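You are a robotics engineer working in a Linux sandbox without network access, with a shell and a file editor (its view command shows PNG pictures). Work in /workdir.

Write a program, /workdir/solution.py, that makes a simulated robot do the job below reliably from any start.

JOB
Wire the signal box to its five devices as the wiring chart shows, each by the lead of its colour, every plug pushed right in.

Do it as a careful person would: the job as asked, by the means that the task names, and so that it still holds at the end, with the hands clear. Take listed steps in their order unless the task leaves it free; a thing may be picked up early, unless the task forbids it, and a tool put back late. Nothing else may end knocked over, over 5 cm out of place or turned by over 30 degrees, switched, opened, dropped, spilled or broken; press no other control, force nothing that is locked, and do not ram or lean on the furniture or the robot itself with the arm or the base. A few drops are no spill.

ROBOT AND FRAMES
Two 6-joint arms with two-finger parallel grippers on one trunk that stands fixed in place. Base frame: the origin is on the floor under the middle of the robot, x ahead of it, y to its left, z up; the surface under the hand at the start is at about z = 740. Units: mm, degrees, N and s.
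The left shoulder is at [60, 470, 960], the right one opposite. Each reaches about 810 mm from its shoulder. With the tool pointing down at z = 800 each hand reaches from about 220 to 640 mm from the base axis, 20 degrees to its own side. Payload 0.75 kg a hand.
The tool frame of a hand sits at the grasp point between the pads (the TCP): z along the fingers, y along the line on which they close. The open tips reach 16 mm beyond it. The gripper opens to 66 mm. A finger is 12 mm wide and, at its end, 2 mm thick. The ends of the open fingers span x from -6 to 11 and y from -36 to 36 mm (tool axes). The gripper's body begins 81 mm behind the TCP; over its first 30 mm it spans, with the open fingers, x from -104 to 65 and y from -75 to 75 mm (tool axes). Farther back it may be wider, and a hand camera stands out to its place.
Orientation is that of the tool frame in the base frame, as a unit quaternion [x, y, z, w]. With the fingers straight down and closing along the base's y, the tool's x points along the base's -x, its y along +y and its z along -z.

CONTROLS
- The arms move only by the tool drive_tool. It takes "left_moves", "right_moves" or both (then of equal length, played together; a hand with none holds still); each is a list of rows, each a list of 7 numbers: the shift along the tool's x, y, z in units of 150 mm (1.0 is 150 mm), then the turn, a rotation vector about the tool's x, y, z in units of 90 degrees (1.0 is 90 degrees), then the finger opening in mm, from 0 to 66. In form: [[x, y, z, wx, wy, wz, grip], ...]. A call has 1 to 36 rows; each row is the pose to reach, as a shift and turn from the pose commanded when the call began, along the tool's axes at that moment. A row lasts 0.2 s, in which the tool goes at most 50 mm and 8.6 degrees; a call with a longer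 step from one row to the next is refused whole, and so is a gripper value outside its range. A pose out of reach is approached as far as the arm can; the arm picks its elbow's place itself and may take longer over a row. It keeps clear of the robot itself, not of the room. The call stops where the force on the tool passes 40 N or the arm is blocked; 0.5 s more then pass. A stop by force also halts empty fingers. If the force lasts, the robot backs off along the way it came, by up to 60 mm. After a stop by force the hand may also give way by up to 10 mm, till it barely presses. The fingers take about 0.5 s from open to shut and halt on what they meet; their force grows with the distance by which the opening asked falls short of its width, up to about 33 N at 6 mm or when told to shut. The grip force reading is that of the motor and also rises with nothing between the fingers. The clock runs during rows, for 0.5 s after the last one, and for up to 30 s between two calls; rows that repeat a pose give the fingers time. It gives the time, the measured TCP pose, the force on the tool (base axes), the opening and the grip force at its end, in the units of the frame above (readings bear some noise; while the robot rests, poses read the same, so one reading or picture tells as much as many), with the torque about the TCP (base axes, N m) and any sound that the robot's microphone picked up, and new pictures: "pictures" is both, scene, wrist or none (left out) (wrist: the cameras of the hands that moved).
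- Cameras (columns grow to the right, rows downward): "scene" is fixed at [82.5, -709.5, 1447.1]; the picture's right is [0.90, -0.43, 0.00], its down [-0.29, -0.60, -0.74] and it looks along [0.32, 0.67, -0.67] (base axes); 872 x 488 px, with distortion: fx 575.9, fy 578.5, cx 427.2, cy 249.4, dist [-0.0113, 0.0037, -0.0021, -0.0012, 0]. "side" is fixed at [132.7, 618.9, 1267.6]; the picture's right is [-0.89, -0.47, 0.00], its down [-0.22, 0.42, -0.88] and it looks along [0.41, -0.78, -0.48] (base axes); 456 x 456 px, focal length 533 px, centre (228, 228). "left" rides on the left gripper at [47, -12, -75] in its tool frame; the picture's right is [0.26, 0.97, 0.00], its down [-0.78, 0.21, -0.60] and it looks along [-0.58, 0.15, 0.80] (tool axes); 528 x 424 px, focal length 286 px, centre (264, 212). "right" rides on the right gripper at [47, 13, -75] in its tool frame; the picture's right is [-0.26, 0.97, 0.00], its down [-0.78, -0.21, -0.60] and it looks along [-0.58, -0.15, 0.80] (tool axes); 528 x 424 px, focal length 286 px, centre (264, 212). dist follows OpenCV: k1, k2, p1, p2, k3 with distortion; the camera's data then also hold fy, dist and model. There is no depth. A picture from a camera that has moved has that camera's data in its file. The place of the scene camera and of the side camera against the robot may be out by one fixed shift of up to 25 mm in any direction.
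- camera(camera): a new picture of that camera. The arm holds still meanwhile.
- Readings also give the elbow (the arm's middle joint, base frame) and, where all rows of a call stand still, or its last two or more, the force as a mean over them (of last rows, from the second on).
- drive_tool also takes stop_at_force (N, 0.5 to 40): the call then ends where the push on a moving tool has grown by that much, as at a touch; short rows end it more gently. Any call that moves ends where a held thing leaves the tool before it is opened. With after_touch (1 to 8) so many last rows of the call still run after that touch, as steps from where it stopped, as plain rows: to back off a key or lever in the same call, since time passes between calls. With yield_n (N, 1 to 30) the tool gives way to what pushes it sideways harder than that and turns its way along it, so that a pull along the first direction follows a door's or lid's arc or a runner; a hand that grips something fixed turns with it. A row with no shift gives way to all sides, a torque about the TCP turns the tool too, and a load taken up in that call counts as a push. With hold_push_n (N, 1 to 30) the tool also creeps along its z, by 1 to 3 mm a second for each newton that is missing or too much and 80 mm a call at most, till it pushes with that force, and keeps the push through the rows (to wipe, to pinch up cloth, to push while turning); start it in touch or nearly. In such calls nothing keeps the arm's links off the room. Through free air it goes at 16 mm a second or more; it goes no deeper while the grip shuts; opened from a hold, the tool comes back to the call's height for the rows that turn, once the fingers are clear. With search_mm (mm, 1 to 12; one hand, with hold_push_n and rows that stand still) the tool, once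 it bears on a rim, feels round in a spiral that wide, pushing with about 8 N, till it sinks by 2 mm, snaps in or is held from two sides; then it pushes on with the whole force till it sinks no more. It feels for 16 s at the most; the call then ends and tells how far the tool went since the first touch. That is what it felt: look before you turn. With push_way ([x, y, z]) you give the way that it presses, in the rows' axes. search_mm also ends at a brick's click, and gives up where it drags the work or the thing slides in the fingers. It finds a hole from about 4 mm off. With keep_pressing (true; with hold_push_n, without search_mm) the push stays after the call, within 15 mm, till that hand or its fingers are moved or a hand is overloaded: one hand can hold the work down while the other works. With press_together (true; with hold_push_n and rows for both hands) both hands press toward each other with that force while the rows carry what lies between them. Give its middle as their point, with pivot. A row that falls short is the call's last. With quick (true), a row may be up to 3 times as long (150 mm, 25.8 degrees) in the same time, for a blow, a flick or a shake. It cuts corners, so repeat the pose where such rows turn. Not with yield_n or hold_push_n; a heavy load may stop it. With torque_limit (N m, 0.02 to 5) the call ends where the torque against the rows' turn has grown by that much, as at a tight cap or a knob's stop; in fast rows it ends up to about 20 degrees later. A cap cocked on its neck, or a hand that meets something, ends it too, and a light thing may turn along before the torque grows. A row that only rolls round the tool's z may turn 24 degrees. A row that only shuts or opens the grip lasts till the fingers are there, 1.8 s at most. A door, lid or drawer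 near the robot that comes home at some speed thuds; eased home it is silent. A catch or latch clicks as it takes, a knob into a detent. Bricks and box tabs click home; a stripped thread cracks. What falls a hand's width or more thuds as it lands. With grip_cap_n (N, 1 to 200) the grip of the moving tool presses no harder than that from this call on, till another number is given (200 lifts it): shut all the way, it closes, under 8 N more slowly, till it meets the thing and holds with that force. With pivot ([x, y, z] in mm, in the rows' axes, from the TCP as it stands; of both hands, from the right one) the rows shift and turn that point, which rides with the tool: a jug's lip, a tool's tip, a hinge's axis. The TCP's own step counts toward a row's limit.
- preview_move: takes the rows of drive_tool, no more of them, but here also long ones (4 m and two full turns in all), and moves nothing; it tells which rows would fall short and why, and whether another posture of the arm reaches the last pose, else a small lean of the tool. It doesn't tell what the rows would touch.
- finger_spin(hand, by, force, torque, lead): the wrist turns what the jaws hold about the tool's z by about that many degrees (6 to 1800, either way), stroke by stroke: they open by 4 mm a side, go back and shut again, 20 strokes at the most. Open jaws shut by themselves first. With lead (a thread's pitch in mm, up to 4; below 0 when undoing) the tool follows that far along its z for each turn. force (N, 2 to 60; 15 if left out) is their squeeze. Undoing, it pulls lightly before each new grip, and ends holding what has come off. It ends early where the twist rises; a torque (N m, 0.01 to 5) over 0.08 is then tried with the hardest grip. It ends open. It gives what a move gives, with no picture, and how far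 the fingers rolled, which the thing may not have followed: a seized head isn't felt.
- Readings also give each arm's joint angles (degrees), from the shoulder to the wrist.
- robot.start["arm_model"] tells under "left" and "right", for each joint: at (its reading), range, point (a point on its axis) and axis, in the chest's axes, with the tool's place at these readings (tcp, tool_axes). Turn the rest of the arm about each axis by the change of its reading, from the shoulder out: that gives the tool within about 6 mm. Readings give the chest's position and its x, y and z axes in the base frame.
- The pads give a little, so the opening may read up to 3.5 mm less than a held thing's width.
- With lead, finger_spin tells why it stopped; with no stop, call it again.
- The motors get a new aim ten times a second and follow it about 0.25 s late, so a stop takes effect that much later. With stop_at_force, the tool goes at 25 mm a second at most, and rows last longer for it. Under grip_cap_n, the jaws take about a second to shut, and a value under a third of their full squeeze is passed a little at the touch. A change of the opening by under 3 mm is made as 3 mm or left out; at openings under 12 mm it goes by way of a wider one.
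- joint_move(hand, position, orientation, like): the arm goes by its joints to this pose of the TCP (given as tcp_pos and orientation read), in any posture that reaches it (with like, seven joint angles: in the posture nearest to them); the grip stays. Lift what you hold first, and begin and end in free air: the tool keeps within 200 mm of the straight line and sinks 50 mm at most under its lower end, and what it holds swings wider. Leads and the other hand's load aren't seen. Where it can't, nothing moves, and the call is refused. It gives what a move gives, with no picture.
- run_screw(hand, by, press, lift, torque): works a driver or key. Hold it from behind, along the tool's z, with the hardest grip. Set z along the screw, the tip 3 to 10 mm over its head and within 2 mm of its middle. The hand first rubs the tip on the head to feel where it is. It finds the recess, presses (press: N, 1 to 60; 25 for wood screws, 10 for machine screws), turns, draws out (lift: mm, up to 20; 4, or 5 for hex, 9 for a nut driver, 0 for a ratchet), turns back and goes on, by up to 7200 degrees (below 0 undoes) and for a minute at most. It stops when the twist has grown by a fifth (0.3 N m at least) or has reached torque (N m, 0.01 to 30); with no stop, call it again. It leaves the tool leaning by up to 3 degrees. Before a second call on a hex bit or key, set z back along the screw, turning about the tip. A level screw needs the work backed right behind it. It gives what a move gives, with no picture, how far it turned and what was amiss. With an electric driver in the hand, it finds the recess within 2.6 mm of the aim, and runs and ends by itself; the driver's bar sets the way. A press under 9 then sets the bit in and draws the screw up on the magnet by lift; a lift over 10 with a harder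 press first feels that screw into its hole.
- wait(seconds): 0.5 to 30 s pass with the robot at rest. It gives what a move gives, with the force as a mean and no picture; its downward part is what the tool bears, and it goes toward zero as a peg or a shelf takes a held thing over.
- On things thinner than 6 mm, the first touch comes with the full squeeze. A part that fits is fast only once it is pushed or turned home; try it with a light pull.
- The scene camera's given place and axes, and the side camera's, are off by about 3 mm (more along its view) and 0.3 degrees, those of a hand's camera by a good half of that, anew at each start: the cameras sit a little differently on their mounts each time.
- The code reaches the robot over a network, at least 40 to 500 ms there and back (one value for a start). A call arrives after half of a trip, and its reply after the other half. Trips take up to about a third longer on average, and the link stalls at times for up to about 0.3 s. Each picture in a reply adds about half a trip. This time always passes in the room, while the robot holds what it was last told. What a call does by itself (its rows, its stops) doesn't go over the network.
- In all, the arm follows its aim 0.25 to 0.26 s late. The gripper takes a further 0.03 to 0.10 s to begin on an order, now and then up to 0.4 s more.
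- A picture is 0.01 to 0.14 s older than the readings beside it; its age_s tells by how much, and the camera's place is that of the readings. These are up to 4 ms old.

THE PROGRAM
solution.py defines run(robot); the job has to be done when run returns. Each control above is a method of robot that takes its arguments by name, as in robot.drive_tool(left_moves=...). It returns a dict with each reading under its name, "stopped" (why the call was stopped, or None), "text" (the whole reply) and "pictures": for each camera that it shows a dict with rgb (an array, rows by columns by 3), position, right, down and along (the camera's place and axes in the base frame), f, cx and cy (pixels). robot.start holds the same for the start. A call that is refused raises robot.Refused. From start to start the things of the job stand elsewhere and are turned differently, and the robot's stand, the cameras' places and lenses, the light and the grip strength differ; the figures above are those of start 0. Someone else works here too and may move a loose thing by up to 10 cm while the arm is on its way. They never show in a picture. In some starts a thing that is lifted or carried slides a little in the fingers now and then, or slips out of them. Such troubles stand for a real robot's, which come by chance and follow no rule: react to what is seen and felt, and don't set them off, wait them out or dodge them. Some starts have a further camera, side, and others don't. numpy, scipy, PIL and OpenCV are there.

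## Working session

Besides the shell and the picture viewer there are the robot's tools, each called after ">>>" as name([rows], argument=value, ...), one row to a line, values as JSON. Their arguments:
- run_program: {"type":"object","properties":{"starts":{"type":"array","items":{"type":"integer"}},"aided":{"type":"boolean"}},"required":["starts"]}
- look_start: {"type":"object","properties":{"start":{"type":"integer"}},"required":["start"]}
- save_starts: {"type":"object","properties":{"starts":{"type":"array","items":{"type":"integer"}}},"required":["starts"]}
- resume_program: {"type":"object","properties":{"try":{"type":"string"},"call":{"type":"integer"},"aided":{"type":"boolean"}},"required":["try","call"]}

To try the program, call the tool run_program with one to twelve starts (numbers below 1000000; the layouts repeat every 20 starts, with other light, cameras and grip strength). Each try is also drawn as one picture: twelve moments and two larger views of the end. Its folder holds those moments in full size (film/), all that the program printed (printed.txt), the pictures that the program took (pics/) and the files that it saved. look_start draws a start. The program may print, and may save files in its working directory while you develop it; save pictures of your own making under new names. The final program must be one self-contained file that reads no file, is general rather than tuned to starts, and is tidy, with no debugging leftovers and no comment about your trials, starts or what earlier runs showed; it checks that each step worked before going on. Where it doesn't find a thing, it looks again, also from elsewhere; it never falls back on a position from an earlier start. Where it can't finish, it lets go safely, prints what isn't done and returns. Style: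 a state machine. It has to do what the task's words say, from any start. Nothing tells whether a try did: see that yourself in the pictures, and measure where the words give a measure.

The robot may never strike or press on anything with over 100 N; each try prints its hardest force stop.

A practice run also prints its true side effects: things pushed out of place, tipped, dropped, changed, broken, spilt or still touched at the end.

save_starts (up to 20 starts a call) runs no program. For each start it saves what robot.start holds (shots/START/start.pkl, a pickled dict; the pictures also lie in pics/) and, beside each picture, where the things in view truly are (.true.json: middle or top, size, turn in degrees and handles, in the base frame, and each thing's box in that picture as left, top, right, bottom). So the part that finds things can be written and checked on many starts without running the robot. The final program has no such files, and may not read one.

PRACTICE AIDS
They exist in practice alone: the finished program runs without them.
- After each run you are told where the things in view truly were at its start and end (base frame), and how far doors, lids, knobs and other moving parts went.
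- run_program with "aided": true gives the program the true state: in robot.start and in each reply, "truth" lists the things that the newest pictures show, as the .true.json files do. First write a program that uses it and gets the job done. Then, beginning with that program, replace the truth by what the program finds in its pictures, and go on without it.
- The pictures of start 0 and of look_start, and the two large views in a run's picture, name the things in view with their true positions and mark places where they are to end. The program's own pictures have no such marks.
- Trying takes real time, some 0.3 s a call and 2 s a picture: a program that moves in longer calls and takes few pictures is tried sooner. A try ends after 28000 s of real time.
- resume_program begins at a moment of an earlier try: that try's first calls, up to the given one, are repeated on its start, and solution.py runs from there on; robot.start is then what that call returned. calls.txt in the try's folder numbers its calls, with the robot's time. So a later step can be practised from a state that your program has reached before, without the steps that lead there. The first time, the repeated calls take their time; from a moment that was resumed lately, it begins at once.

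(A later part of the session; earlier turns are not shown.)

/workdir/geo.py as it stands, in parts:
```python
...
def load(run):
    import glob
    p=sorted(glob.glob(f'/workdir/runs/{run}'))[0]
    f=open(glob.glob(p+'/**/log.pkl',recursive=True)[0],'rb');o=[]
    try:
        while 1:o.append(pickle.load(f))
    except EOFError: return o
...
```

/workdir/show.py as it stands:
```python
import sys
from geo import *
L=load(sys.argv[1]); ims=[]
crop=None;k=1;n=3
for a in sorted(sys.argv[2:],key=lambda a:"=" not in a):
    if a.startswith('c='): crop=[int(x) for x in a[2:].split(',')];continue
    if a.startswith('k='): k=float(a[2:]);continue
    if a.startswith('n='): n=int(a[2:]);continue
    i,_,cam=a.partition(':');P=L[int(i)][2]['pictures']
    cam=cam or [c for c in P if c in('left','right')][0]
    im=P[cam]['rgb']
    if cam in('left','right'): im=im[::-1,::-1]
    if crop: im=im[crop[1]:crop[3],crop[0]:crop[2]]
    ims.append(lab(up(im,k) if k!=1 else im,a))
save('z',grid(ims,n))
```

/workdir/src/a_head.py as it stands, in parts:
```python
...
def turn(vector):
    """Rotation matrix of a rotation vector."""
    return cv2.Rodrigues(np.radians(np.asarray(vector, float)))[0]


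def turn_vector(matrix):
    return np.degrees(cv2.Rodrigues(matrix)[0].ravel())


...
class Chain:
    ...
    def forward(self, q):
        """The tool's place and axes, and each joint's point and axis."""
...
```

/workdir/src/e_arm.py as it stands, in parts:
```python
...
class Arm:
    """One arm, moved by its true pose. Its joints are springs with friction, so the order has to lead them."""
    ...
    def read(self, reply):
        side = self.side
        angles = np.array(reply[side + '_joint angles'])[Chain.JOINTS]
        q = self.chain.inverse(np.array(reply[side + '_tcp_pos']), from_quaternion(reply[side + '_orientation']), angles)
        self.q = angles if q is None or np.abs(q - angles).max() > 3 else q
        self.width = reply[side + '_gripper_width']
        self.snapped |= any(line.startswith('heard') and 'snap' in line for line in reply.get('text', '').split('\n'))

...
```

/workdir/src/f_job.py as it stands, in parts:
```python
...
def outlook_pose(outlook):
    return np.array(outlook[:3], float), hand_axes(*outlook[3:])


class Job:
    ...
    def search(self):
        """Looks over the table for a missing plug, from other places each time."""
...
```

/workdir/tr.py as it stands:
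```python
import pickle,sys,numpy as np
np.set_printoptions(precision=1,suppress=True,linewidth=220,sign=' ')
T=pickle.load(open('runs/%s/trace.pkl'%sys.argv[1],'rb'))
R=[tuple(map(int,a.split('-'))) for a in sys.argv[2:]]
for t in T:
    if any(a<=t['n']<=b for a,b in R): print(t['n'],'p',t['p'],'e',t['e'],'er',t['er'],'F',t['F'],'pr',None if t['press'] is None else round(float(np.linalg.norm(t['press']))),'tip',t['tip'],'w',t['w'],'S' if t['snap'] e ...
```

```bash
cd /workdir; python g2.py 019 020; python - <<'E'
from geo import *
for r in ('020_start35','020_start58'):
    L=load(r); last=None
    for i,x in enumerate(L):
        for t in x[2].get('truth',[]):
            m=t['centre']
            if t['name']=='green plug' and abs(m[1]+40)<5 and m[2]>775 and m[0]>525:
                k=(m,t['yaw'],t['tilt'])
                if k!=last: print(r,i,k)
                last=k
# time course of depth for all seated plugs
import glob,collections
Y={'DOOR':150,'CHUCK':60,'1':-40,'2':-80,'3':-120,'4':-160,'5':-200,'AIR':-290,'LAMP':-365,'STOP':-440}
for r in ('020_start33','020_start34','020_start43'):
    L=load(r)
    for s,y in Y.items():
        seq=[]
        for i,x in enumerate(L):
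            for t in x[2].get('truth',[]):
                m=t['centre']
                if t['name'].endswith('plug') and abs(m[1]-y)<5 and m[2]>775 and m[0]>520 and (not seq or seq[-1][1]!=m[0]): seq.append((i,int(m[0])))
        if len(seq)>1: print(r,s,seq)
E
```

```text
[((533.0, 532.0), 2), ((533.0, 533.0), 142), ((534.0, 532.0), 1), ((534.0, 533.0), 10), ((534.0, 534.0), 26)]
{(1, True): {533.0: 7}, (2, True): {533.0: 4}, (3, True): {533.0: 73, 534.0: 28}, (4, True): {533.0: 57, 534.0: 9}, (5, True): {533.0: 9}, (6, False): {533.0: 2}, (6, True): {533.0: 2}}
020_start35 229 ([526.0, -40.0, 782.0], -91.0, 90)
020_start35 230 ([528.0, -39.0, 782.0], -91.0, 90)
020_start35 231 ([529.0, -40.0, 782.0], -91.0, 90)
020_start35 232 ([533.0, -39.0, 782.0], -91.0, 90)
020_start35 233 ([534.0, -40.0, 782.0], -90.0, 90)
020_start35 242 ([533.0, -40.0, 782.0], -90.0, 90)
020_start35 294 ([533.0, -39.0, 784.0], -92.0, 85)
020_start35 295 ([532.0, -39.0, 784.0], -91.0, 85)
020_start35 296 ([532.0, -39.0, 783.0], -91.0, 85)
020_start35 297 ([532.0, -39.0, 783.0], -91.0, 88)
020_start35 360 ([532.0, -39.0, 782.0], -91.0, 88)
020_start35 376 ([532.0, -39.0, 782.0], -91.0, 89)
020_start58 187 ([527.0, -39.0, 782.0], -91.0, 90)
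020_start58 188 ([528.0, -39.0, 782.0], -92.0, 90)
020_start58 189 ([529.0, -39.0, 782.0], -92.0, 90)
020_start58 190 ([533.0, -39.0, 782.0], -92.0, 91)
020_start58 191 ([533.0, -40.0, 782.0], -91.0, 90)
020_start58 229 ([533.0, -40.0, 781.0], -91.0, 93)
020_start58 230 ([533.0, -40.0, 779.0], -93.0, 98)
020_start58 231 ([533.0, -40.0, 780.0], -93.0, 98)
020_start58 232 ([533.0, -40.0, 781.0], -92.0, 94)
020_start58 234 ([532.0, -40.0, 781.0], -90.0, 92)
020_start58 235 ([532.0, -39.0, 782.0], -93.0, 90)
020_start33 DOOR [(27, 524), (28, 527), (29, 529), (30, 533), (31, 534), (32, 533), (275, 532), (276, 531), (357, 530), (461, 532), (462, 533), (465, 534), (466, 533)]
020_start33 CHUCK [(408, 521), (409, 524), (410, 526), (411, 528), (412, 529), (416, 522), (444, 523), (445, 526), (446, 528), (447, 533), (448, 534), (449, 533)]
020_start33 1 [(296, 523), (297, 524), (298, 527), (299, 528), (300, 529), (301, 533)]
020_start33 2 [(249, 523), (250, 524), (251, 525), (252, 527), (253, 528), (254, 532), (255, 533)]
020_start33 3 [(223, 523), (224, 525), (225, 528), (226, 529), (227, 533), (358, 532), (484, 533)]
020_start33 4 [(143, 523), (144, 524), (145, 527), (146, 529), (147, 533)]
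020_start33 5 [(196, 524), (197, 526), (198, 528), (199, 529), (200, 530), (201, 533), (202, 534), (203, 533)]
020_start33 AIR [(54, 524), (55, 527), (56, 529), (57, 533)]
020_start33 LAMP [(97, 524), (98, 525), (99, 528), (100, 529), (101, 530), (102, 533), (103, 534), (170, 533)]
020_start33 STOP [(170, 524), (171, 525), (172, 528), (173, 529), (174, 532), (175, 533)]
020_start34 DOOR [(113, 524), (114, 525), (115, 528), (116, 529), (117, 531), (118, 533)]
020_start34 CHUCK [(140, 523), (141, 526), (142, 528), (143, 532), (144, 534), (145, 533)]
020_start34 1 [(80, 523), (87, 525), (88, 528), (89, 529), (90, 533), (91, 534), (92, 533)]
020_start34 2 [(167, 524), (168, 527), (169, 529), (170, 533)]
020_start34 3 [(52, 523), (53, 525), (54, 528), (55, 529), (57, 533)]
020_start34 4 [(373, 524), (374, 525), (375, 528), (376, 529), (377, 532), (378, 533), (379, 534), (401, 533)]
020_start34 5 [(26, 524), (27, 526), (28, 528), (29, 529), (30, 533), (285, 532), (289, 531), (405, 523), (406, 525), (408, 527), (409, 532), (410, 534)]
020_start34 AIR [(192, 524), (205, 522), (211, 524), (212, 525), (213, 526), (214, 528), (215, 529), (216, 533)]
020_start34 LAMP [(318, 525), (324, 524), (330, 523), (336, 522), (337, 523), (342, 524), (349, 527), (350, 529), (351, 533)]
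020_start34 STOP [(238, 523), (239, 524), (244, 523), (251, 525), (252, 527), (253, 529), (255, 531), (256, 533)]
020_start43 DOOR [(207, 523), (208, 525), (209, 527), (210, 528), (211, 529), (212, 533), (213, 534), (214, 533)]
020_start43 CHUCK [(234, 523), (235, 525), (236, 527), (237, 528), (238, 532), (239, 534), (240, 533)]
020_start43 1 [(179, 524), (181, 528), (182, 529), (184, 532), (185, 533)]
020_start43 2 [(44, 524), (52, 526), (53, 529), (55, 533)]
020_start43 3 [(152, 523), (153, 525), (154, 528), (155, 529), (156, 533)]
020_start43 4 [(126, 523), (127, 525), (128, 528), (129, 529), (130, 532), (131, 533)]
020_start43 5 [(77, 524), (78, 526), (79, 528), (80, 529), (81, 533), (94, 532), (335, 533)]
020_start43 AIR [(261, 524), (262, 526), (263, 529), (265, 533), (266, 534), (316, 533)]
020_start43 LAMP [(288, 524), (289, 526), (290, 528), (291, 529), (292, 533)]
020_start43 STOP [(314, 524), (315, 525), (316, 528), (317, 529), (318, 533), (319, 534), (320, 533)]
```

```bash
cd /workdir; cat > g3.py <<'E'
"""gap at the inspection against the gap after the push, by true depth"""
import glob,re,sys,pickle,collections,numpy as np
Y={'DOOR':150,'CHUCK':60,'1':-40,'2':-80,'3':-120,'4':-160,'5':-200,'AIR':-290,'LAMP':-365,'STOP':-440}
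D=collections.defaultdict(list)
for d in sorted(sum((glob.glob('runs/%s_*/states.txt'%r) for r in sys.argv[1:]),[])):
    S=open(d).read().split('\n');L=[]
    f=open(d[:-10]+'log.pkl','rb')
    try:
        while 1: L.append(pickle.load(f)[2].get('truth',[]))
    except EOFError: pass
    def x(j,s):
        for j in range(j,0,-1):
            P=[x['centre'][0] for x in L[j] if x['name'].endswith('plug') and abs(x['centre'][1]-Y[s])<5 and x['centre'][2]>770 and x['centre'][0]>515]
            if P: return P[0]
    last={}
    for k,l in enumerate(S):
        m=re.match(r' +gap (\w+) (-?\d\S*)',l)
        if not m: continue
        s,g=m.group(1),float(m.group(2))
        nxt=next((t for t in S[k+1:] if not t.startswith('      gap')),'')
        if not nxt[:3].strip().isdigit(): continue
        i=int(nxt.split()[0])
        if ' release ' in nxt[:16]: last[s]=g,x(i,s)
        elif s in last: D[last[s][1],x(i,s)].append((round(g-last[s][0],1),g))
for k in sorted(D,key=str):
    v=np.array(D[k]); print(k,len(v),'change',np.percentile(v[:,0],[0,5,25,50,75,95,100]).round(1) if len(v)>8 else v[:,0],'gap',np.percentile(v[:,1],[0,25,50,75,95,100]).round(1) if len(v)>8 else v[:,1])
E
python g3.py 018 019 020
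```

```text
(532.0, 532.0) 2 change [0.  0.1] gap [-0.3 -0.1]
(533.0, 530.0) 2 change [3.  3.6] gap [2.  2.9]
(533.0, 531.0) 1 change [2.3] gap [0.8]
(533.0, 532.0) 5 change [0.6 2.  2.5 1.7 0.4] gap [-0.9  0.9  1.1  1.2 -0.7]
(533.0, 533.0) 203 change [-1.1 -0.5 -0.1  0.1  0.4  0.9  1.9] gap [-2.5 -1.4 -1.  -0.7  0.   1.1]
(534.0, 531.0) 1 change [2.5] gap [1.4]
(534.0, 532.0) 1 change [0.8] gap [-1.]
(534.0, 533.0) 9 change [-0.7 -0.5 -0.2 -0.1  0.4  0.4  0.4] gap [-1.4 -1.1 -1.  -1.  -0.7 -0.6]
(534.0, 534.0) 32 change [-0.4 -0.3 -0.1  0.   0.2  0.3  0.4] gap [-1.6 -1.2 -1.1 -0.9 -0.8 -0.5]
```

```bash
cd /workdir; python show.py 020_start33 263 307 321 334 345 380 n=3 k=.9; cp v/z.png v/z1.png; python show.py 020_start36 290 n=1 k=1.2; python tr.py 020_start36 291-308
```

```text
291 p [ 479.8 -100.2  803.3] e [-2.7 -1.  -1.7] er [-0.7  0.4  0.4] F [ 3.1  2.6  2.7] pr None tip [ -62.1 -197.7   -0. ] w 25.8 S
292 p [ 479.9 -101.7  786.4] e [-1.7 -0.7 -2.8] er [-0.8  0.4  0.1] F [ 2.7  3.2  2. ] pr None tip [ -61.3 -198.9  -18. ] w 25.8 S
293 p [ 479.9 -102.5  776.4] e [ 0.3 -0.2  2.7] er [-0.4 -0.   0. ] F [ 1.4  1.3  2.9] pr None tip [ -59.2 -199.2  -22.7] w 25.8 S
294 p [ 479.9 -103.8  762.5] e [ 1.1 -1.3  0.7] er [-0.3 -0.  -0.1] F [ 1.4  1.4  2.3] pr None tip [ -58.4 -201.4  -38.7] w 25.8 S
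295 p [ 479.9 -104.1  758.5] e [-0.5 -2.6 -2. ] er [-0.5  0.2 -0.2] F [ 0.  -2.4 10.5] pr 4 tip [ -60.2 -203.2  -45.2] w 25.6 S
299 p [ 480.9 -105.9  764.1] e [ 1.3  0.9  0.9] er [ 0.1 -0.2  0. ] F [ 8.6 10.1 -1.8] pr None tip [ -58.8 -198.7  -28.9] w 14.8 
302 p [472.  -97.5 765.3] e [ 1.1  3.3  5.7] er [ 0.6 -0.9  0.5] F [11.1 10.5 -2.8] pr None tip [ -69.  -188.2  -22.1] w 14.8 
303 p [473.1 -94.2 825. ] e [-0.6 -0.4  1.7] er [ 0.8 -0.9  0.1] F [-1.8 -1.  -3.2] pr None tip [ -69.8 -188.6   33.5] w 14.8 
304 p [382.9 -95.2 825.2] e [ 0.6  0.1  2.5] er [ 0.5 -0.7  0.3] F [ 5.6  6.8 -1.2] pr None tip [-132.2 -175.    33.6] w 14.8 
305 p [382.9 -95.2 780.2] e [ 3.8  4.3  3.6] er [ 0.9 -0.9  0.6] F [ 0.7  2.1  2.5] pr None tip [-129.  -170.6  -10.4] w 14.8 
306 p [382.9 -95.2 766.2] e [ 1.1 -0.3 -1.1] er [-0.1 -0.5  0.5] F [ 0.1 -0.1  1.3] pr None tip [-131.8 -175.4  -28.9] w 14.8 
307 p [382.9 -95.2 760.2] e [ 1.9  0.2 -0.8] er [-0.3 -0.4  0.5] F [-3.5 -6.   2.3] pr 2 tip [-131.  -175.   -34.6] w 14.8 
```

View /workdir/v/z1.png

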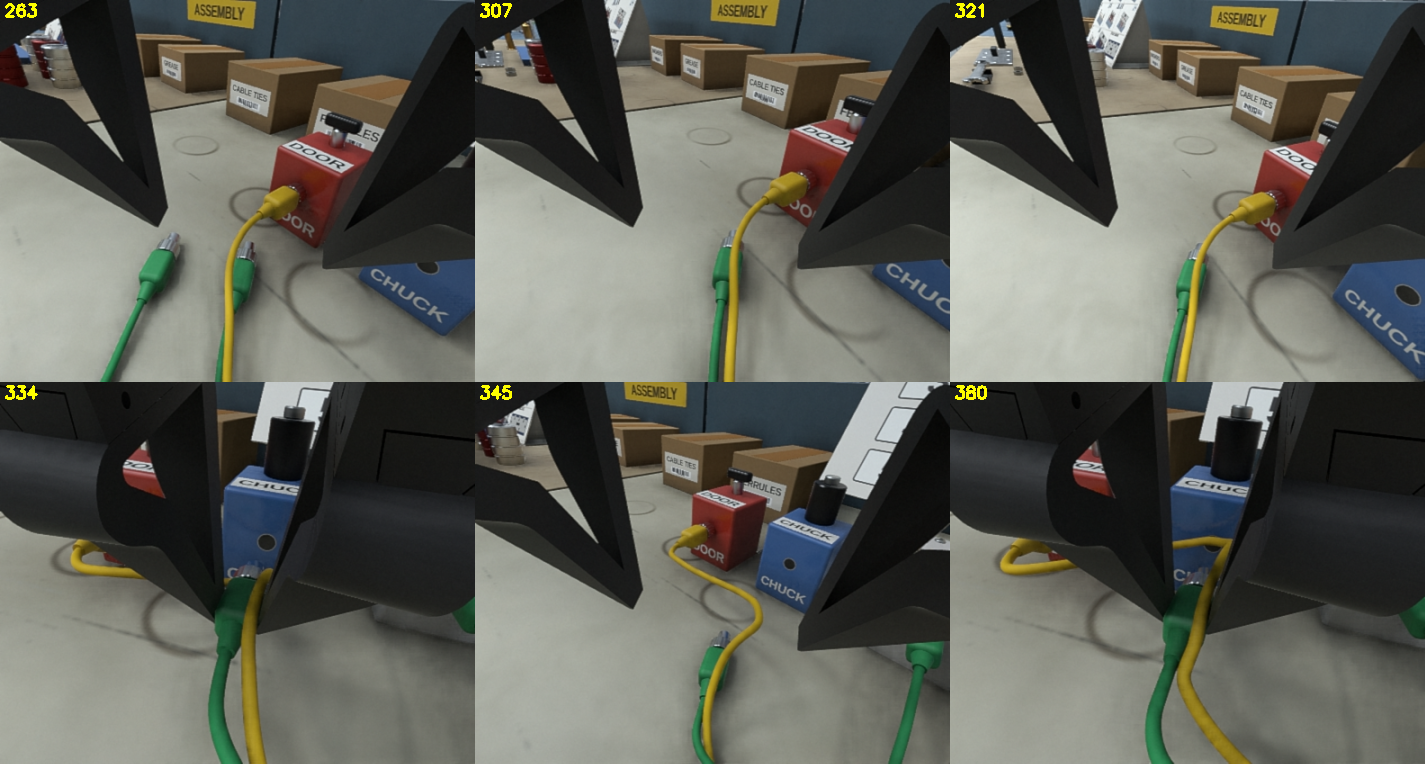

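View /workdir/v/z.png

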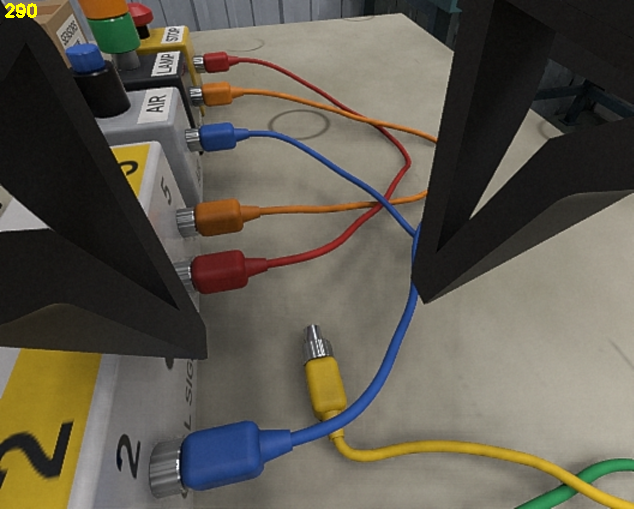

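```bash
cd /workdir; python tr.py 020_start41 162-172; python tr.py 020_start41 186-191; python show.py 020_start41 162 172 n=2 k=1.2; python - <<'E'
from geo import *
L=load('020_start41')
for i in (162,166,167,172,187,188,189,190):
    print(i,L[i][2]['left_joint angles'],[(t['name'][:6],t['centre'],t.get('yaw')) for t in L[i][2].get('truth',[]) if t['name'] in('yellow plug','green plug')])
E
```

```text
162 p [ 393.9   36.6  838.4] e [17.8 -7.   6.9] er [-0.6 -0.4 -1.2] F [-5.8  7.7  0.3] pr None tip [-62.6 201.   50.9] w 66.0 
163 p [ 406.5   31.4  800.8] e [11.8 -9.1 10.1] er [-0.2 -0.  -2. ] F [ 1.4 -1.4  1.8] pr None tip [-56.  193.7  15.9] w 26.1 
164 p [ 411.9   29.3  784.8] e [ 12.7 -10.6  13.9] er [-0.5 -0.1 -1.7] F [ 1.9 -1.1  2.3] pr None tip [-49.5 190.5   4. ] w 26.1 
165 p [ 415.1   28.   775.4] e [ 14.6 -10.8  14.9] er [-0.4 -0.1 -1.6] F [ 1.5 -2.1  3.2] pr None tip [-44.4 189.1  -4.5] w 26.1 
166 p [ 419.6   26.3  762.3] e [ 13.7 -11.8  16.8] er [-0.6  0.1 -2. ] F [ 0.8 -1.9  2.2] pr None tip [-41.1 185.8 -15.9] w 26.1 
167 p [ 420.8   25.8  758.5] e [12.9 -8.1  6.9] er [ 0.3  0.7 -1.9] F [ 1.8 -1.7  2.1] pr 4 tip [-40.7 189.4 -30.8] w 26.1 
171 p [453.2  -6.1 843.8] e [ 12.5 -11.1  11.6] er [-0.5 -0.3 -1.7] F [  8.1 -10.5  -1.4] pr None tip [-73.2 180.8  30.3] w 26.1 
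172 p [444.1  -0.7 870. ] e [ 11.3 -11.6  17.5] er [-0.9 -0.1 -1.9] F [  8.2 -10.1  -1.2] pr None tip [-83.6 185.4  62.4] w 66.0 
186 p [471.1 -39.6 798.7] e [ 0.8 -4.  11.7] er [ 0.9  1.  -1.9] F [ 6.3 -7.8 -0.7] pr None tip [-29.   -7.4  16.9] w 14.9 
187 p [471.9 -43.6 825. ] e [ 0.3 -2.4  6.6] er [ 1.5  1.5 -2.2] F [ 7.4 -8.7 -1.1] pr None tip [-28.8  -9.9  37.7] w 14.9 
188 p [393.7 -34.1 828.1] e [ 4.7 -1.5  2.2] er [ 1.9  1.2 -2. ] F [-0.2  3.5  0.8] pr None tip [-104.3   11.9   32.8] w 14.9 
189 p [393.7 -34.1 783.1] e [ -2.    7.7 -20. ] er [ 4.5  2.4 -2.3] F [  7.8 -12.5  -1.4] pr None tip [-111.3   21.6  -34.8] w 14.9 
190 p [393.7 -34.1 769.1] e [  2.    0.2  22.4] er [ 4.1  2.1 -4.1] F [-6.7 11.2  1.6] pr None tip [-107.    12.8   -6.3] w 14.9 
162 [55.1, 37.7, 0.0, 77.9, -14.7, 46.3, 41.6] [('green ', [425.0, 168.0, 748.0], -101.0), ('green ', [401.0, 131.0, 748.0], -87.0), ('yellow', [466.0, 75.0, 748.0], -116.0), ('yellow', [437.0, 21.0, 748.0], -112.0)]
166 [54.0, 48.9, 0.0, 70.2, -14.4, 42.8, 40.8] [('green ', [425.0, 168.0, 748.0], -101.0), ('green ', [401.0, 131.0, 748.0], -87.0), ('yellow', [466.0, 75.0, 748.0], -116.0), ('yellow', [437.0, 21.0, 748.0], -112.0)]
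167 [53.8, 50.5, 0.0, 69.8, -14.6, 42.7, 40.9] [('green ', [425.0, 168.0, 748.0], -101.0), ('green ', [401.0, 131.0, 748.0], -87.0), ('yellow', [466.0, 75.0, 748.0], -116.0), ('yellow', [436.0, 21.0, 748.0], -111.0)]
172 [53.0, 45.2, 0.0, 56.0, -8.7, 56.4, 29.5] [('green ', [425.0, 168.0, 748.0], -101.0), ('green ', [401.0, 131.0, 748.0], -87.0), ('yellow', [466.0, 75.0, 748.0], -116.0), ('yellow', [436.0, 21.0, 748.0], -111.0)]
187 [51.9, 57.9, 0.0, 42.2, -2.5, 55.6, 53.4] [('green ', [425.0, 169.0, 748.0], -56.0), ('green ', [492.0, -49.0, 819.0], -93.0), ('yellow', [503.0, 73.0, 748.0], -101.0), ('yellow', [495.0, 14.0, 748.0], -95.0)]
188 [59.9, 65.6, 0.0, 25.1, -11.7, 85.7, 68.8] [('green ', [425.0, 169.0, 748.0], -50.0), ('green ', [417.0, -31.0, 815.0], -82.0), ('yellow', [503.0, 73.0, 748.0], -101.0), ('yellow', [495.0, 14.0, 748.0], -95.0)]
189 [60.1, 68.8, 0.0, 31.4, -12.1, 79.2, 70.2] [('green ', [425.0, 169.0, 748.0], -50.0), ('green ', [410.0, -22.0, 748.0], -82.0), ('yellow', [503.0, 73.0, 748.0], -101.0), ('yellow', [495.0, 14.0, 748.0], -95.0)]
190 [60.1, 70.0, 0.0, 23.5, -11.9, 84.9, 67.2] [('green ', [425.0, 169.0, 748.0], -50.0), ('green ', [414.0, -30.0, 777.0], -84.0), ('yellow', [503.0, 73.0, 748.0], -101.0), ('yellow', [495.0, 14.0, 748.0], -95.0)]
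```

View /workdir/v/z.png

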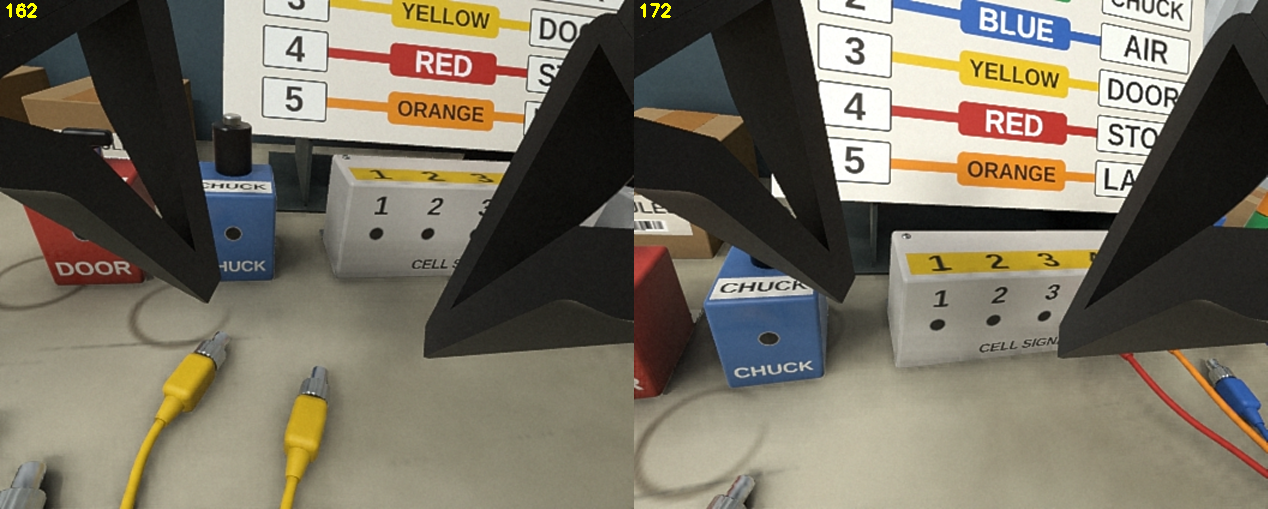

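```bash
cd /workdir; python tr.py 020_start41 145-162; python - <<'E'
from geo import *
import glob,re,collections
L=load('020_start41')
C=collections.Counter(); ex={}
for d in sorted(glob.glob('runs/019*')+glob.glob('runs/020*')):
    for i,x in enumerate(load(d.split('/')[1])):
        for l in x[2].get('text','').split('\n'):
            if not re.match(r'(time|left_|right_|chest|picture|heard)',l):
                k=re.sub(r'-?[\d.]+','#',l)[:150]; C[k]+=1; ex.setdefault(k,[]).append((d[5:],i,l))
for k,v in C.most_common(14): print(v,ex[k][0][2][:420],[e[:2] for e in ex[k][:6]])
print([k for k in L[157][2]])
E
```

```text
145 p [ 366.4  110.9  838.4] e [ 0.7  2.4 -4.3] er [ 0.4  0.6  0.1] F [-3.1  5.2  1.5] pr None tip [-136.7  307.7   41.2] w 66.0 
146 p [ 340.   116.8  900. ] e [ 1.3 -1.5  0.6] er [-0.7 -0.2 -0.1] F [-0.3  0.  -4.9] pr None tip [-165.9  316.4   98.9] w 66.0 
147 p [ 275.2  129.4  838.4] e [ -1.6   5.4 -13.3] er [ 2.2  0.9  0.2] F [ 3.1 -6.1 -2. ] pr None tip [-230.3  329.4   31.8] w 66.0 
148 p [ 288.7  126.8  800.8] e [-0.8 -0.8  0.5] er [ 0.3  0.2 -0.1] F [-2.   4.6  2.3] pr None tip [-215.9  320.1    8.7] w 26.1 
149 p [ 294.4  125.7  784.8] e [ 0.9  0.3  0. ] er [ 0.3  0.1  0. ] F [-3.5  4.3  2.4] pr None tip [-208.5  320.2   -7.7] w 26.1 
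150 p [ 297.7  125.   775.4] e [-0.5  0.2 -0.7] er [ 0.3  0.1  0. ] F [-2.3  4.1  3.7] pr None tip [-206.5  319.3  -17.9] w 26.1 
151 p [ 302.4  124.1  762.3] e [ 0.  -0.8 -0.3] er [ 0.3  0.1 -0.1] F [-1.8  4.2  3.1] pr None tip [-201.3  317.5  -30.6] w 26.1 
152 p [ 303.8  123.9  758.5] e [-1.4  0.3  1.5] er [-0.1 -0.1 -0.1] F [-5.5  2.7 19.5] pr 4 tip [-201.4  318.2  -32.4] w 25.4 
156 p [ 303.8  123.9  768.5] e [ 1.  -2.7  1.7] er [-0.7 -0.3 -0. ] F [-0.2  1.3 -4. ] pr None tip [-165.   307.2  -24.4] w 5.3 
157 p [ 234.2  131.4  768.5] e [29.9 -4.3  2.8] er [-0.5 -0.6  0.3] F [ 2.5 -5.4 -4.6] pr None tip [-205.5  313.5  -23. ] w 5.3 
160 p [ 271.2  127.7  824.6] e [24.9 -3.9  5.7] er [-0.7 -0.2 -0.5] F [ 2.9 -5.5 -3.6] pr None tip [-173.6  308.6   37.2] w 26.4 
161 p [ 254.1  131.9  870. ] e [23.8 -3.7  7.4] er [-1.4 -0.8 -0.9] F [ 3.5 -6.  -2.6] pr None tip [-191.9  312.4   85.2] w 66.0 
162 p [ 393.9   36.6  838.4] e [17.8 -7.   6.9] er [-0.6 -0.4 -1.2] F [-5.8  7.7  0.3] pr None tip [-62.6 201.   50.9] w 66.0 
5126 right joints allow a turn about the tool's z of: [160.0, -180.0] [('019_start20', 5), ('019_start20', 6), ('019_start20', 7), ('019_start20', 8), ('019_start20', 9), ('019_start20', 10)]
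2249 left joints allow a turn about the tool's z of: [220.0, -130.0] [('019_start20', 1), ('019_start20', 2), ('019_start20', 3), ('019_start20', 4), ('019_start20', 66), ('019_start20', 67)]
735 stops so far: 1, the hardest at 41 N [('019_start22', 159), ('019_start22', 160), ('019_start22', 161), ('019_start22', 162), ('019_start22', 163), ('019_start22', 164)]
4 stopped in row 4 (right hand): the force on the tool passed its limit at 41 N (the readings are from after the stop); the commanded pose is now the measured one [('019_start22', 159), ('019_start22', 164), ('019_start29', 264), ('020_start36', 300)]
4 stopped in row 3 (left hand): the force on the tool passed its limit at 40 N (the readings are from after the stop); the commanded pose is now the measured one [('019_start31', 212), ('019_start31', 213), ('020_start33', 416), ('020_start33', 466)]
2 left hand out of reach, approached as far as the arm can: row 7 (row 7: the arm would meet the robot's body; short by 10.0 mm and 0.0 degrees) [('019_start21', 156), ('020_start41', 157)]
2 left hand out of reach, approached as far as the arm can: row 1 (row 1: joint 2 at its end (1 is at the shoulder); short by 4.0 mm and 1.0 degrees) [('020_start41', 190), ('020_start41', 191)]
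['stopped', 'text', 'time', 'left_tcp_pos', 'left_orientation', 'left_ft_force', 'left_wrist_torque', 'left_gripper_width', 'left_gripper_force', 'left_joint angles', 'left_elbow', 'left hand out of reach, approached as far as the arm can', 'right_tcp_pos', 'right_orientation', 'right_ft_force', 'right_wrist_torque', 'right_gripper_width', 'right_gripper_force', 'right_joint angles', 'right_elbow', "left joints allow a turn about the tool's z of", 'chest position', 'chest axes', 'truth', 'pictures']
```

```bash
cd /workdir; cat > probe7.py <<'E'


import re
def run(robot):
    np.set_printoptions(precision=1, suppress=True, linewidth=200)
    arm = Arm(robot, 'left')
    def go(p, R, step=45., resync=None):
        p0, R0 = arm.order; spin = turn_vector(R @ R0.T)
        n = int(max(np.linalg.norm(p - p0) / step, np.linalg.norm(spin) / 8)) + 1
        poses = [(p0 + s * (p - p0), turn(s * spin) @ R0) for s in np.arange(1, n + 1) / n]; poses += poses[-1:]
        rows = [np.r_[R0.T @ (q - p0) / 150, turn_vector(R0.T @ Q) / 90, 66].tolist() for q, Q in poses]
        r = robot.drive_tool(left_moves=rows, pictures='none'); arm.read(r)
        line = [l for l in r['text'].split('\n') if 'out of reach' in l or 'stopped' in l]
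        arm.order = poses[-1]
        if line:
            print('  ', n, 'rows of', round(np.linalg.norm(p - p0) / n, 1), round(np.linalg.norm(spin) / n, 1), line[0][40:260], '| t', r['time'])
            k, short = re.search(r'\(row (\d+):.*?short by ([\d.]+) mm', line[0]).groups()
            s = (int(k) - float(short) / (np.linalg.norm(p - p0) / n)) / n
            arm.order = p0 + s * (p - p0), turn(s * spin) @ R0
            at = arm.chain.forward(arm.q)[0]; print('   measured', at, 'estimate', arm.order[0], 'q', arm.q)
            if resync:
                try:
                    r = robot.joint_move(hand='left', position=r['left_tcp_pos'], orientation=r['left_orientation'], like=r['left_joint angles'])
                    arm.order = arm.chain.forward(arm.q)[:2]; arm.read(r); print('   after joint_move', arm.chain.forward(arm.q)[0], r['time'])
                except robot.Refused as e: print('   refused', e)
        return arm.chain.forward(arm.q)[:2]
    A, B = outlook_pose((380, 150, 880, 0, 15)), outlook_pose((340, 250, 950, 0, 10))
    def check(label):
        go(*B); p, R = go(*A); print(label, p - A[0], turn_vector(R @ A[1].T))
    check('control'); check('control')
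    for resync in (False, True):
        for label, goal, step in (('body', (170, 130, 800, -10, 20), 45.), ('body fine', (170, 130, 800, -10, 20), 9.), ('far', (380, -150, 830, -5, 10), 45.), ('joint', (400, -90, 790, -30, 0), 25.)):
            go(*outlook_pose(goal), step, resync); check(label)
E
cat src/a_head.py src/e_arm.py > solution.py; sed -n '/^def outlook_pose/,/^$/p' src/f_job.py >> solution.py; cat probe7.py >> solution.py; python -m py_compile solution.py && echo ok
```

```text
ok
```

>>> run_program(starts=[41], aided=true)

```text
start 41: the program ran to its end; ended at 61 s after 32 calls; force stops 0; side effects: none; picture: runs/021_start41/film.png
truly, at the start (base frame, mm): green lead middle [291.0, 161.0, 743.0]; green plug middle [425.0, 168.0, 748.0], turned -101.0 degrees; green plug middle [412.0, 104.0, 748.0], turned -101.0 degrees; yellow lead middle [343.0, 80.0, 743.0]; yellow plug middle [481.0, 72.0, 748.0], turned -115.0 degrees; yellow plug middle [453.0, 13.0, 748.0], turned -115.0 degrees; blue lead middle [354.0, -278.0, 743.0]; blue plug middle [488.0, -263.0, 748.0], turned -97.0 degrees; blue plug middle [479.0, -328.0, 748.0], turned -97.0 degrees; orange lead middle [335.0, -155.0, 743.0]; orange plug middle [433.0, -63.0, 748.0], turned -61.0 degrees; orange plug middle [465.0, -121.0, 748.0], turned -61.0 degrees; red lead middle [323.0, -398.0, 743.0]; red plug middle [454.0, -371.0, 748.0], turned -93.0 degrees; red plug middle [451.0, -437.0, 748.0], turned -93.0 degrees; wiring chart middle [747.0, -142.0, 908.0], turned -93.0 degrees
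truly, at the end (base frame, mm): green lead middle [291.0, 161.0, 743.0]; green plug middle [425.0, 168.0, 748.0], turned -101.0 degrees; green plug middle [412.0, 104.0, 748.0], turned -101.0 degrees; yellow lead middle [343.0, 80.0, 743.0]; yellow plug middle [481.0, 72.0, 748.0], turned -115.0 degrees; yellow plug middle [453.0, 13.0, 748.0], turned -115.0 degrees; blue lead middle [354.0, -278.0, 743.0]; blue plug middle [488.0, -263.0, 748.0], turned -97.0 degrees; blue plug middle [479.0, -328.0, 748.0], turned -97.0 degrees; orange lead middle [335.0, -155.0, 743.0]; orange plug middle [433.0, -63.0, 748.0], turned -61.0 degrees; orange plug middle [465.0, -121.0, 748.0], turned -61.0 degrees; red lead middle [323.0, -398.0, 743.0]; red plug middle [454.0, -371.0, 748.0], turned -93.0 degrees; red plug middle [451.0, -437.0, 748.0], turned -93.0 degrees; stores carton middle [785.0, 185.0, 784.0], turned -92.0 degrees
control [-2.   2.6  5. ] [-0.2  0.3  0.1]
control [-3.3  2.3  3.8] [-0.5  0.3  0.2]
   6 rows of 37.6 1.9 r as the arm can: row 6 (row 6: the arm would meet the robot's body; short by 36.0 mm and 2.0 degrees) | t 8.1
   measured [205.7 132.  815.6] estimate [203.5 133.2 812.8] q [ 76.4  16.4 123.  -31.2  37.   93. ]
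body [-3.9  3.8  5.6] [-0.4  0.1  0.1]
   26 rows of 8.7 0.4 r as the arm can: row 23 (row 23: the arm would meet the robot's body; short by 10.0 mm and 1.0 degrees) | t 16.7
   measured [206.8 131.8 815.3] estimate [203.5 133.2 812.8] q [ 76.1  16.4 122.9 -30.8  36.8  92.4]
body fine [-1.4  3.   3.2] [-0.4  0.3  0.1]
   7 rows of 43.4 1.0 r as the arm can: row 6 (row 6: joint 2 at its end (1 is at the shoulder); short by 43.0 mm and 1.0 degrees) | t 22.3
   measured [383.4 -62.7 849.3] estimate [380.  -64.7 844.2] q [61.9 69.5 13.7 -9.8 90.2 58.2]
far [-1.5  2.8  3.1] [-0.5  0.2  0.2]
   11 rows of 23.4 3.0 r as the arm can: row 9 (row 9: joint 2 at its end (1 is at the shoulder); short by 7.0 mm and 1.0 degrees) | t 29.0
   measured [398.4 -40.2 813.5] estimate [395.8 -39.8 808.8] q [57.1 70.1 18.6 -2.1 88.4 33.8]
joint [-1.2  2.5  3. ] [-1.   0.1 -0.1]
   6 rows of 37.6 1.9 r as the arm can: row 6 (row 6: the arm would meet the robot's body; short by 35.0 mm and 2.0 degrees) | t 34.9
   measured [206.5 133.  815.2] estimate [202.6 133.1 812.4] q [ 76.4  16.3 123.4 -31.8  36.6  93.4]
   refused it found no way there; nothing moved
body [-0.6  2.7  2.1] [-0.9  0.2  0.1]
   26 rows of 8.7 0.4 r as the arm can: row 23 (row 23: the arm would meet the robot's body; short by 11.0 mm and 1.0 degrees) | t 43.6
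   measured [207.7 133.4 815.2] estimate [204.5 133.3 813.1] q [ 76.   16.2 123.4 -31.4  36.4  92.7]
   refused it found no way there; nothing moved
body fine [-2.3  4.   5. ] [-0.8 -0.1  0.1]
   7 rows of 43.4 1.0 r as the arm can: row 6 (row 6: joint 2 at its end (1 is at the shoulder); short by 43.0 mm and 1.0 degrees) | t 49.1
   measured [382.7 -63.9 848. ] estimate [380.  -64.7 844.2] q [61.9 68.2 16.7 -9.7 88.3 58.4]
   after joint_move [381.4 -62.3 839.7] 50.0
far [-4.   6.4 -5.6] [1.  1.  0.1]
   11 rows of 23.4 3.0 r as the arm can: row 9 (row 9: joint 2 at its end (1 is at the shoulder); short by 5.0 mm and 1.0 degrees) | t 56.3
   measured [394.5 -35.8 799.9] estimate [396.  -41.7 808.1] q [57.2 70.9 19.6 -2.2 88.5 33.7]
   after joint_move [392.3 -33.5 790.3] 57.2
joint [-1.3  5.5 -7.2] [ 0.8  0.9 -0. ]
```

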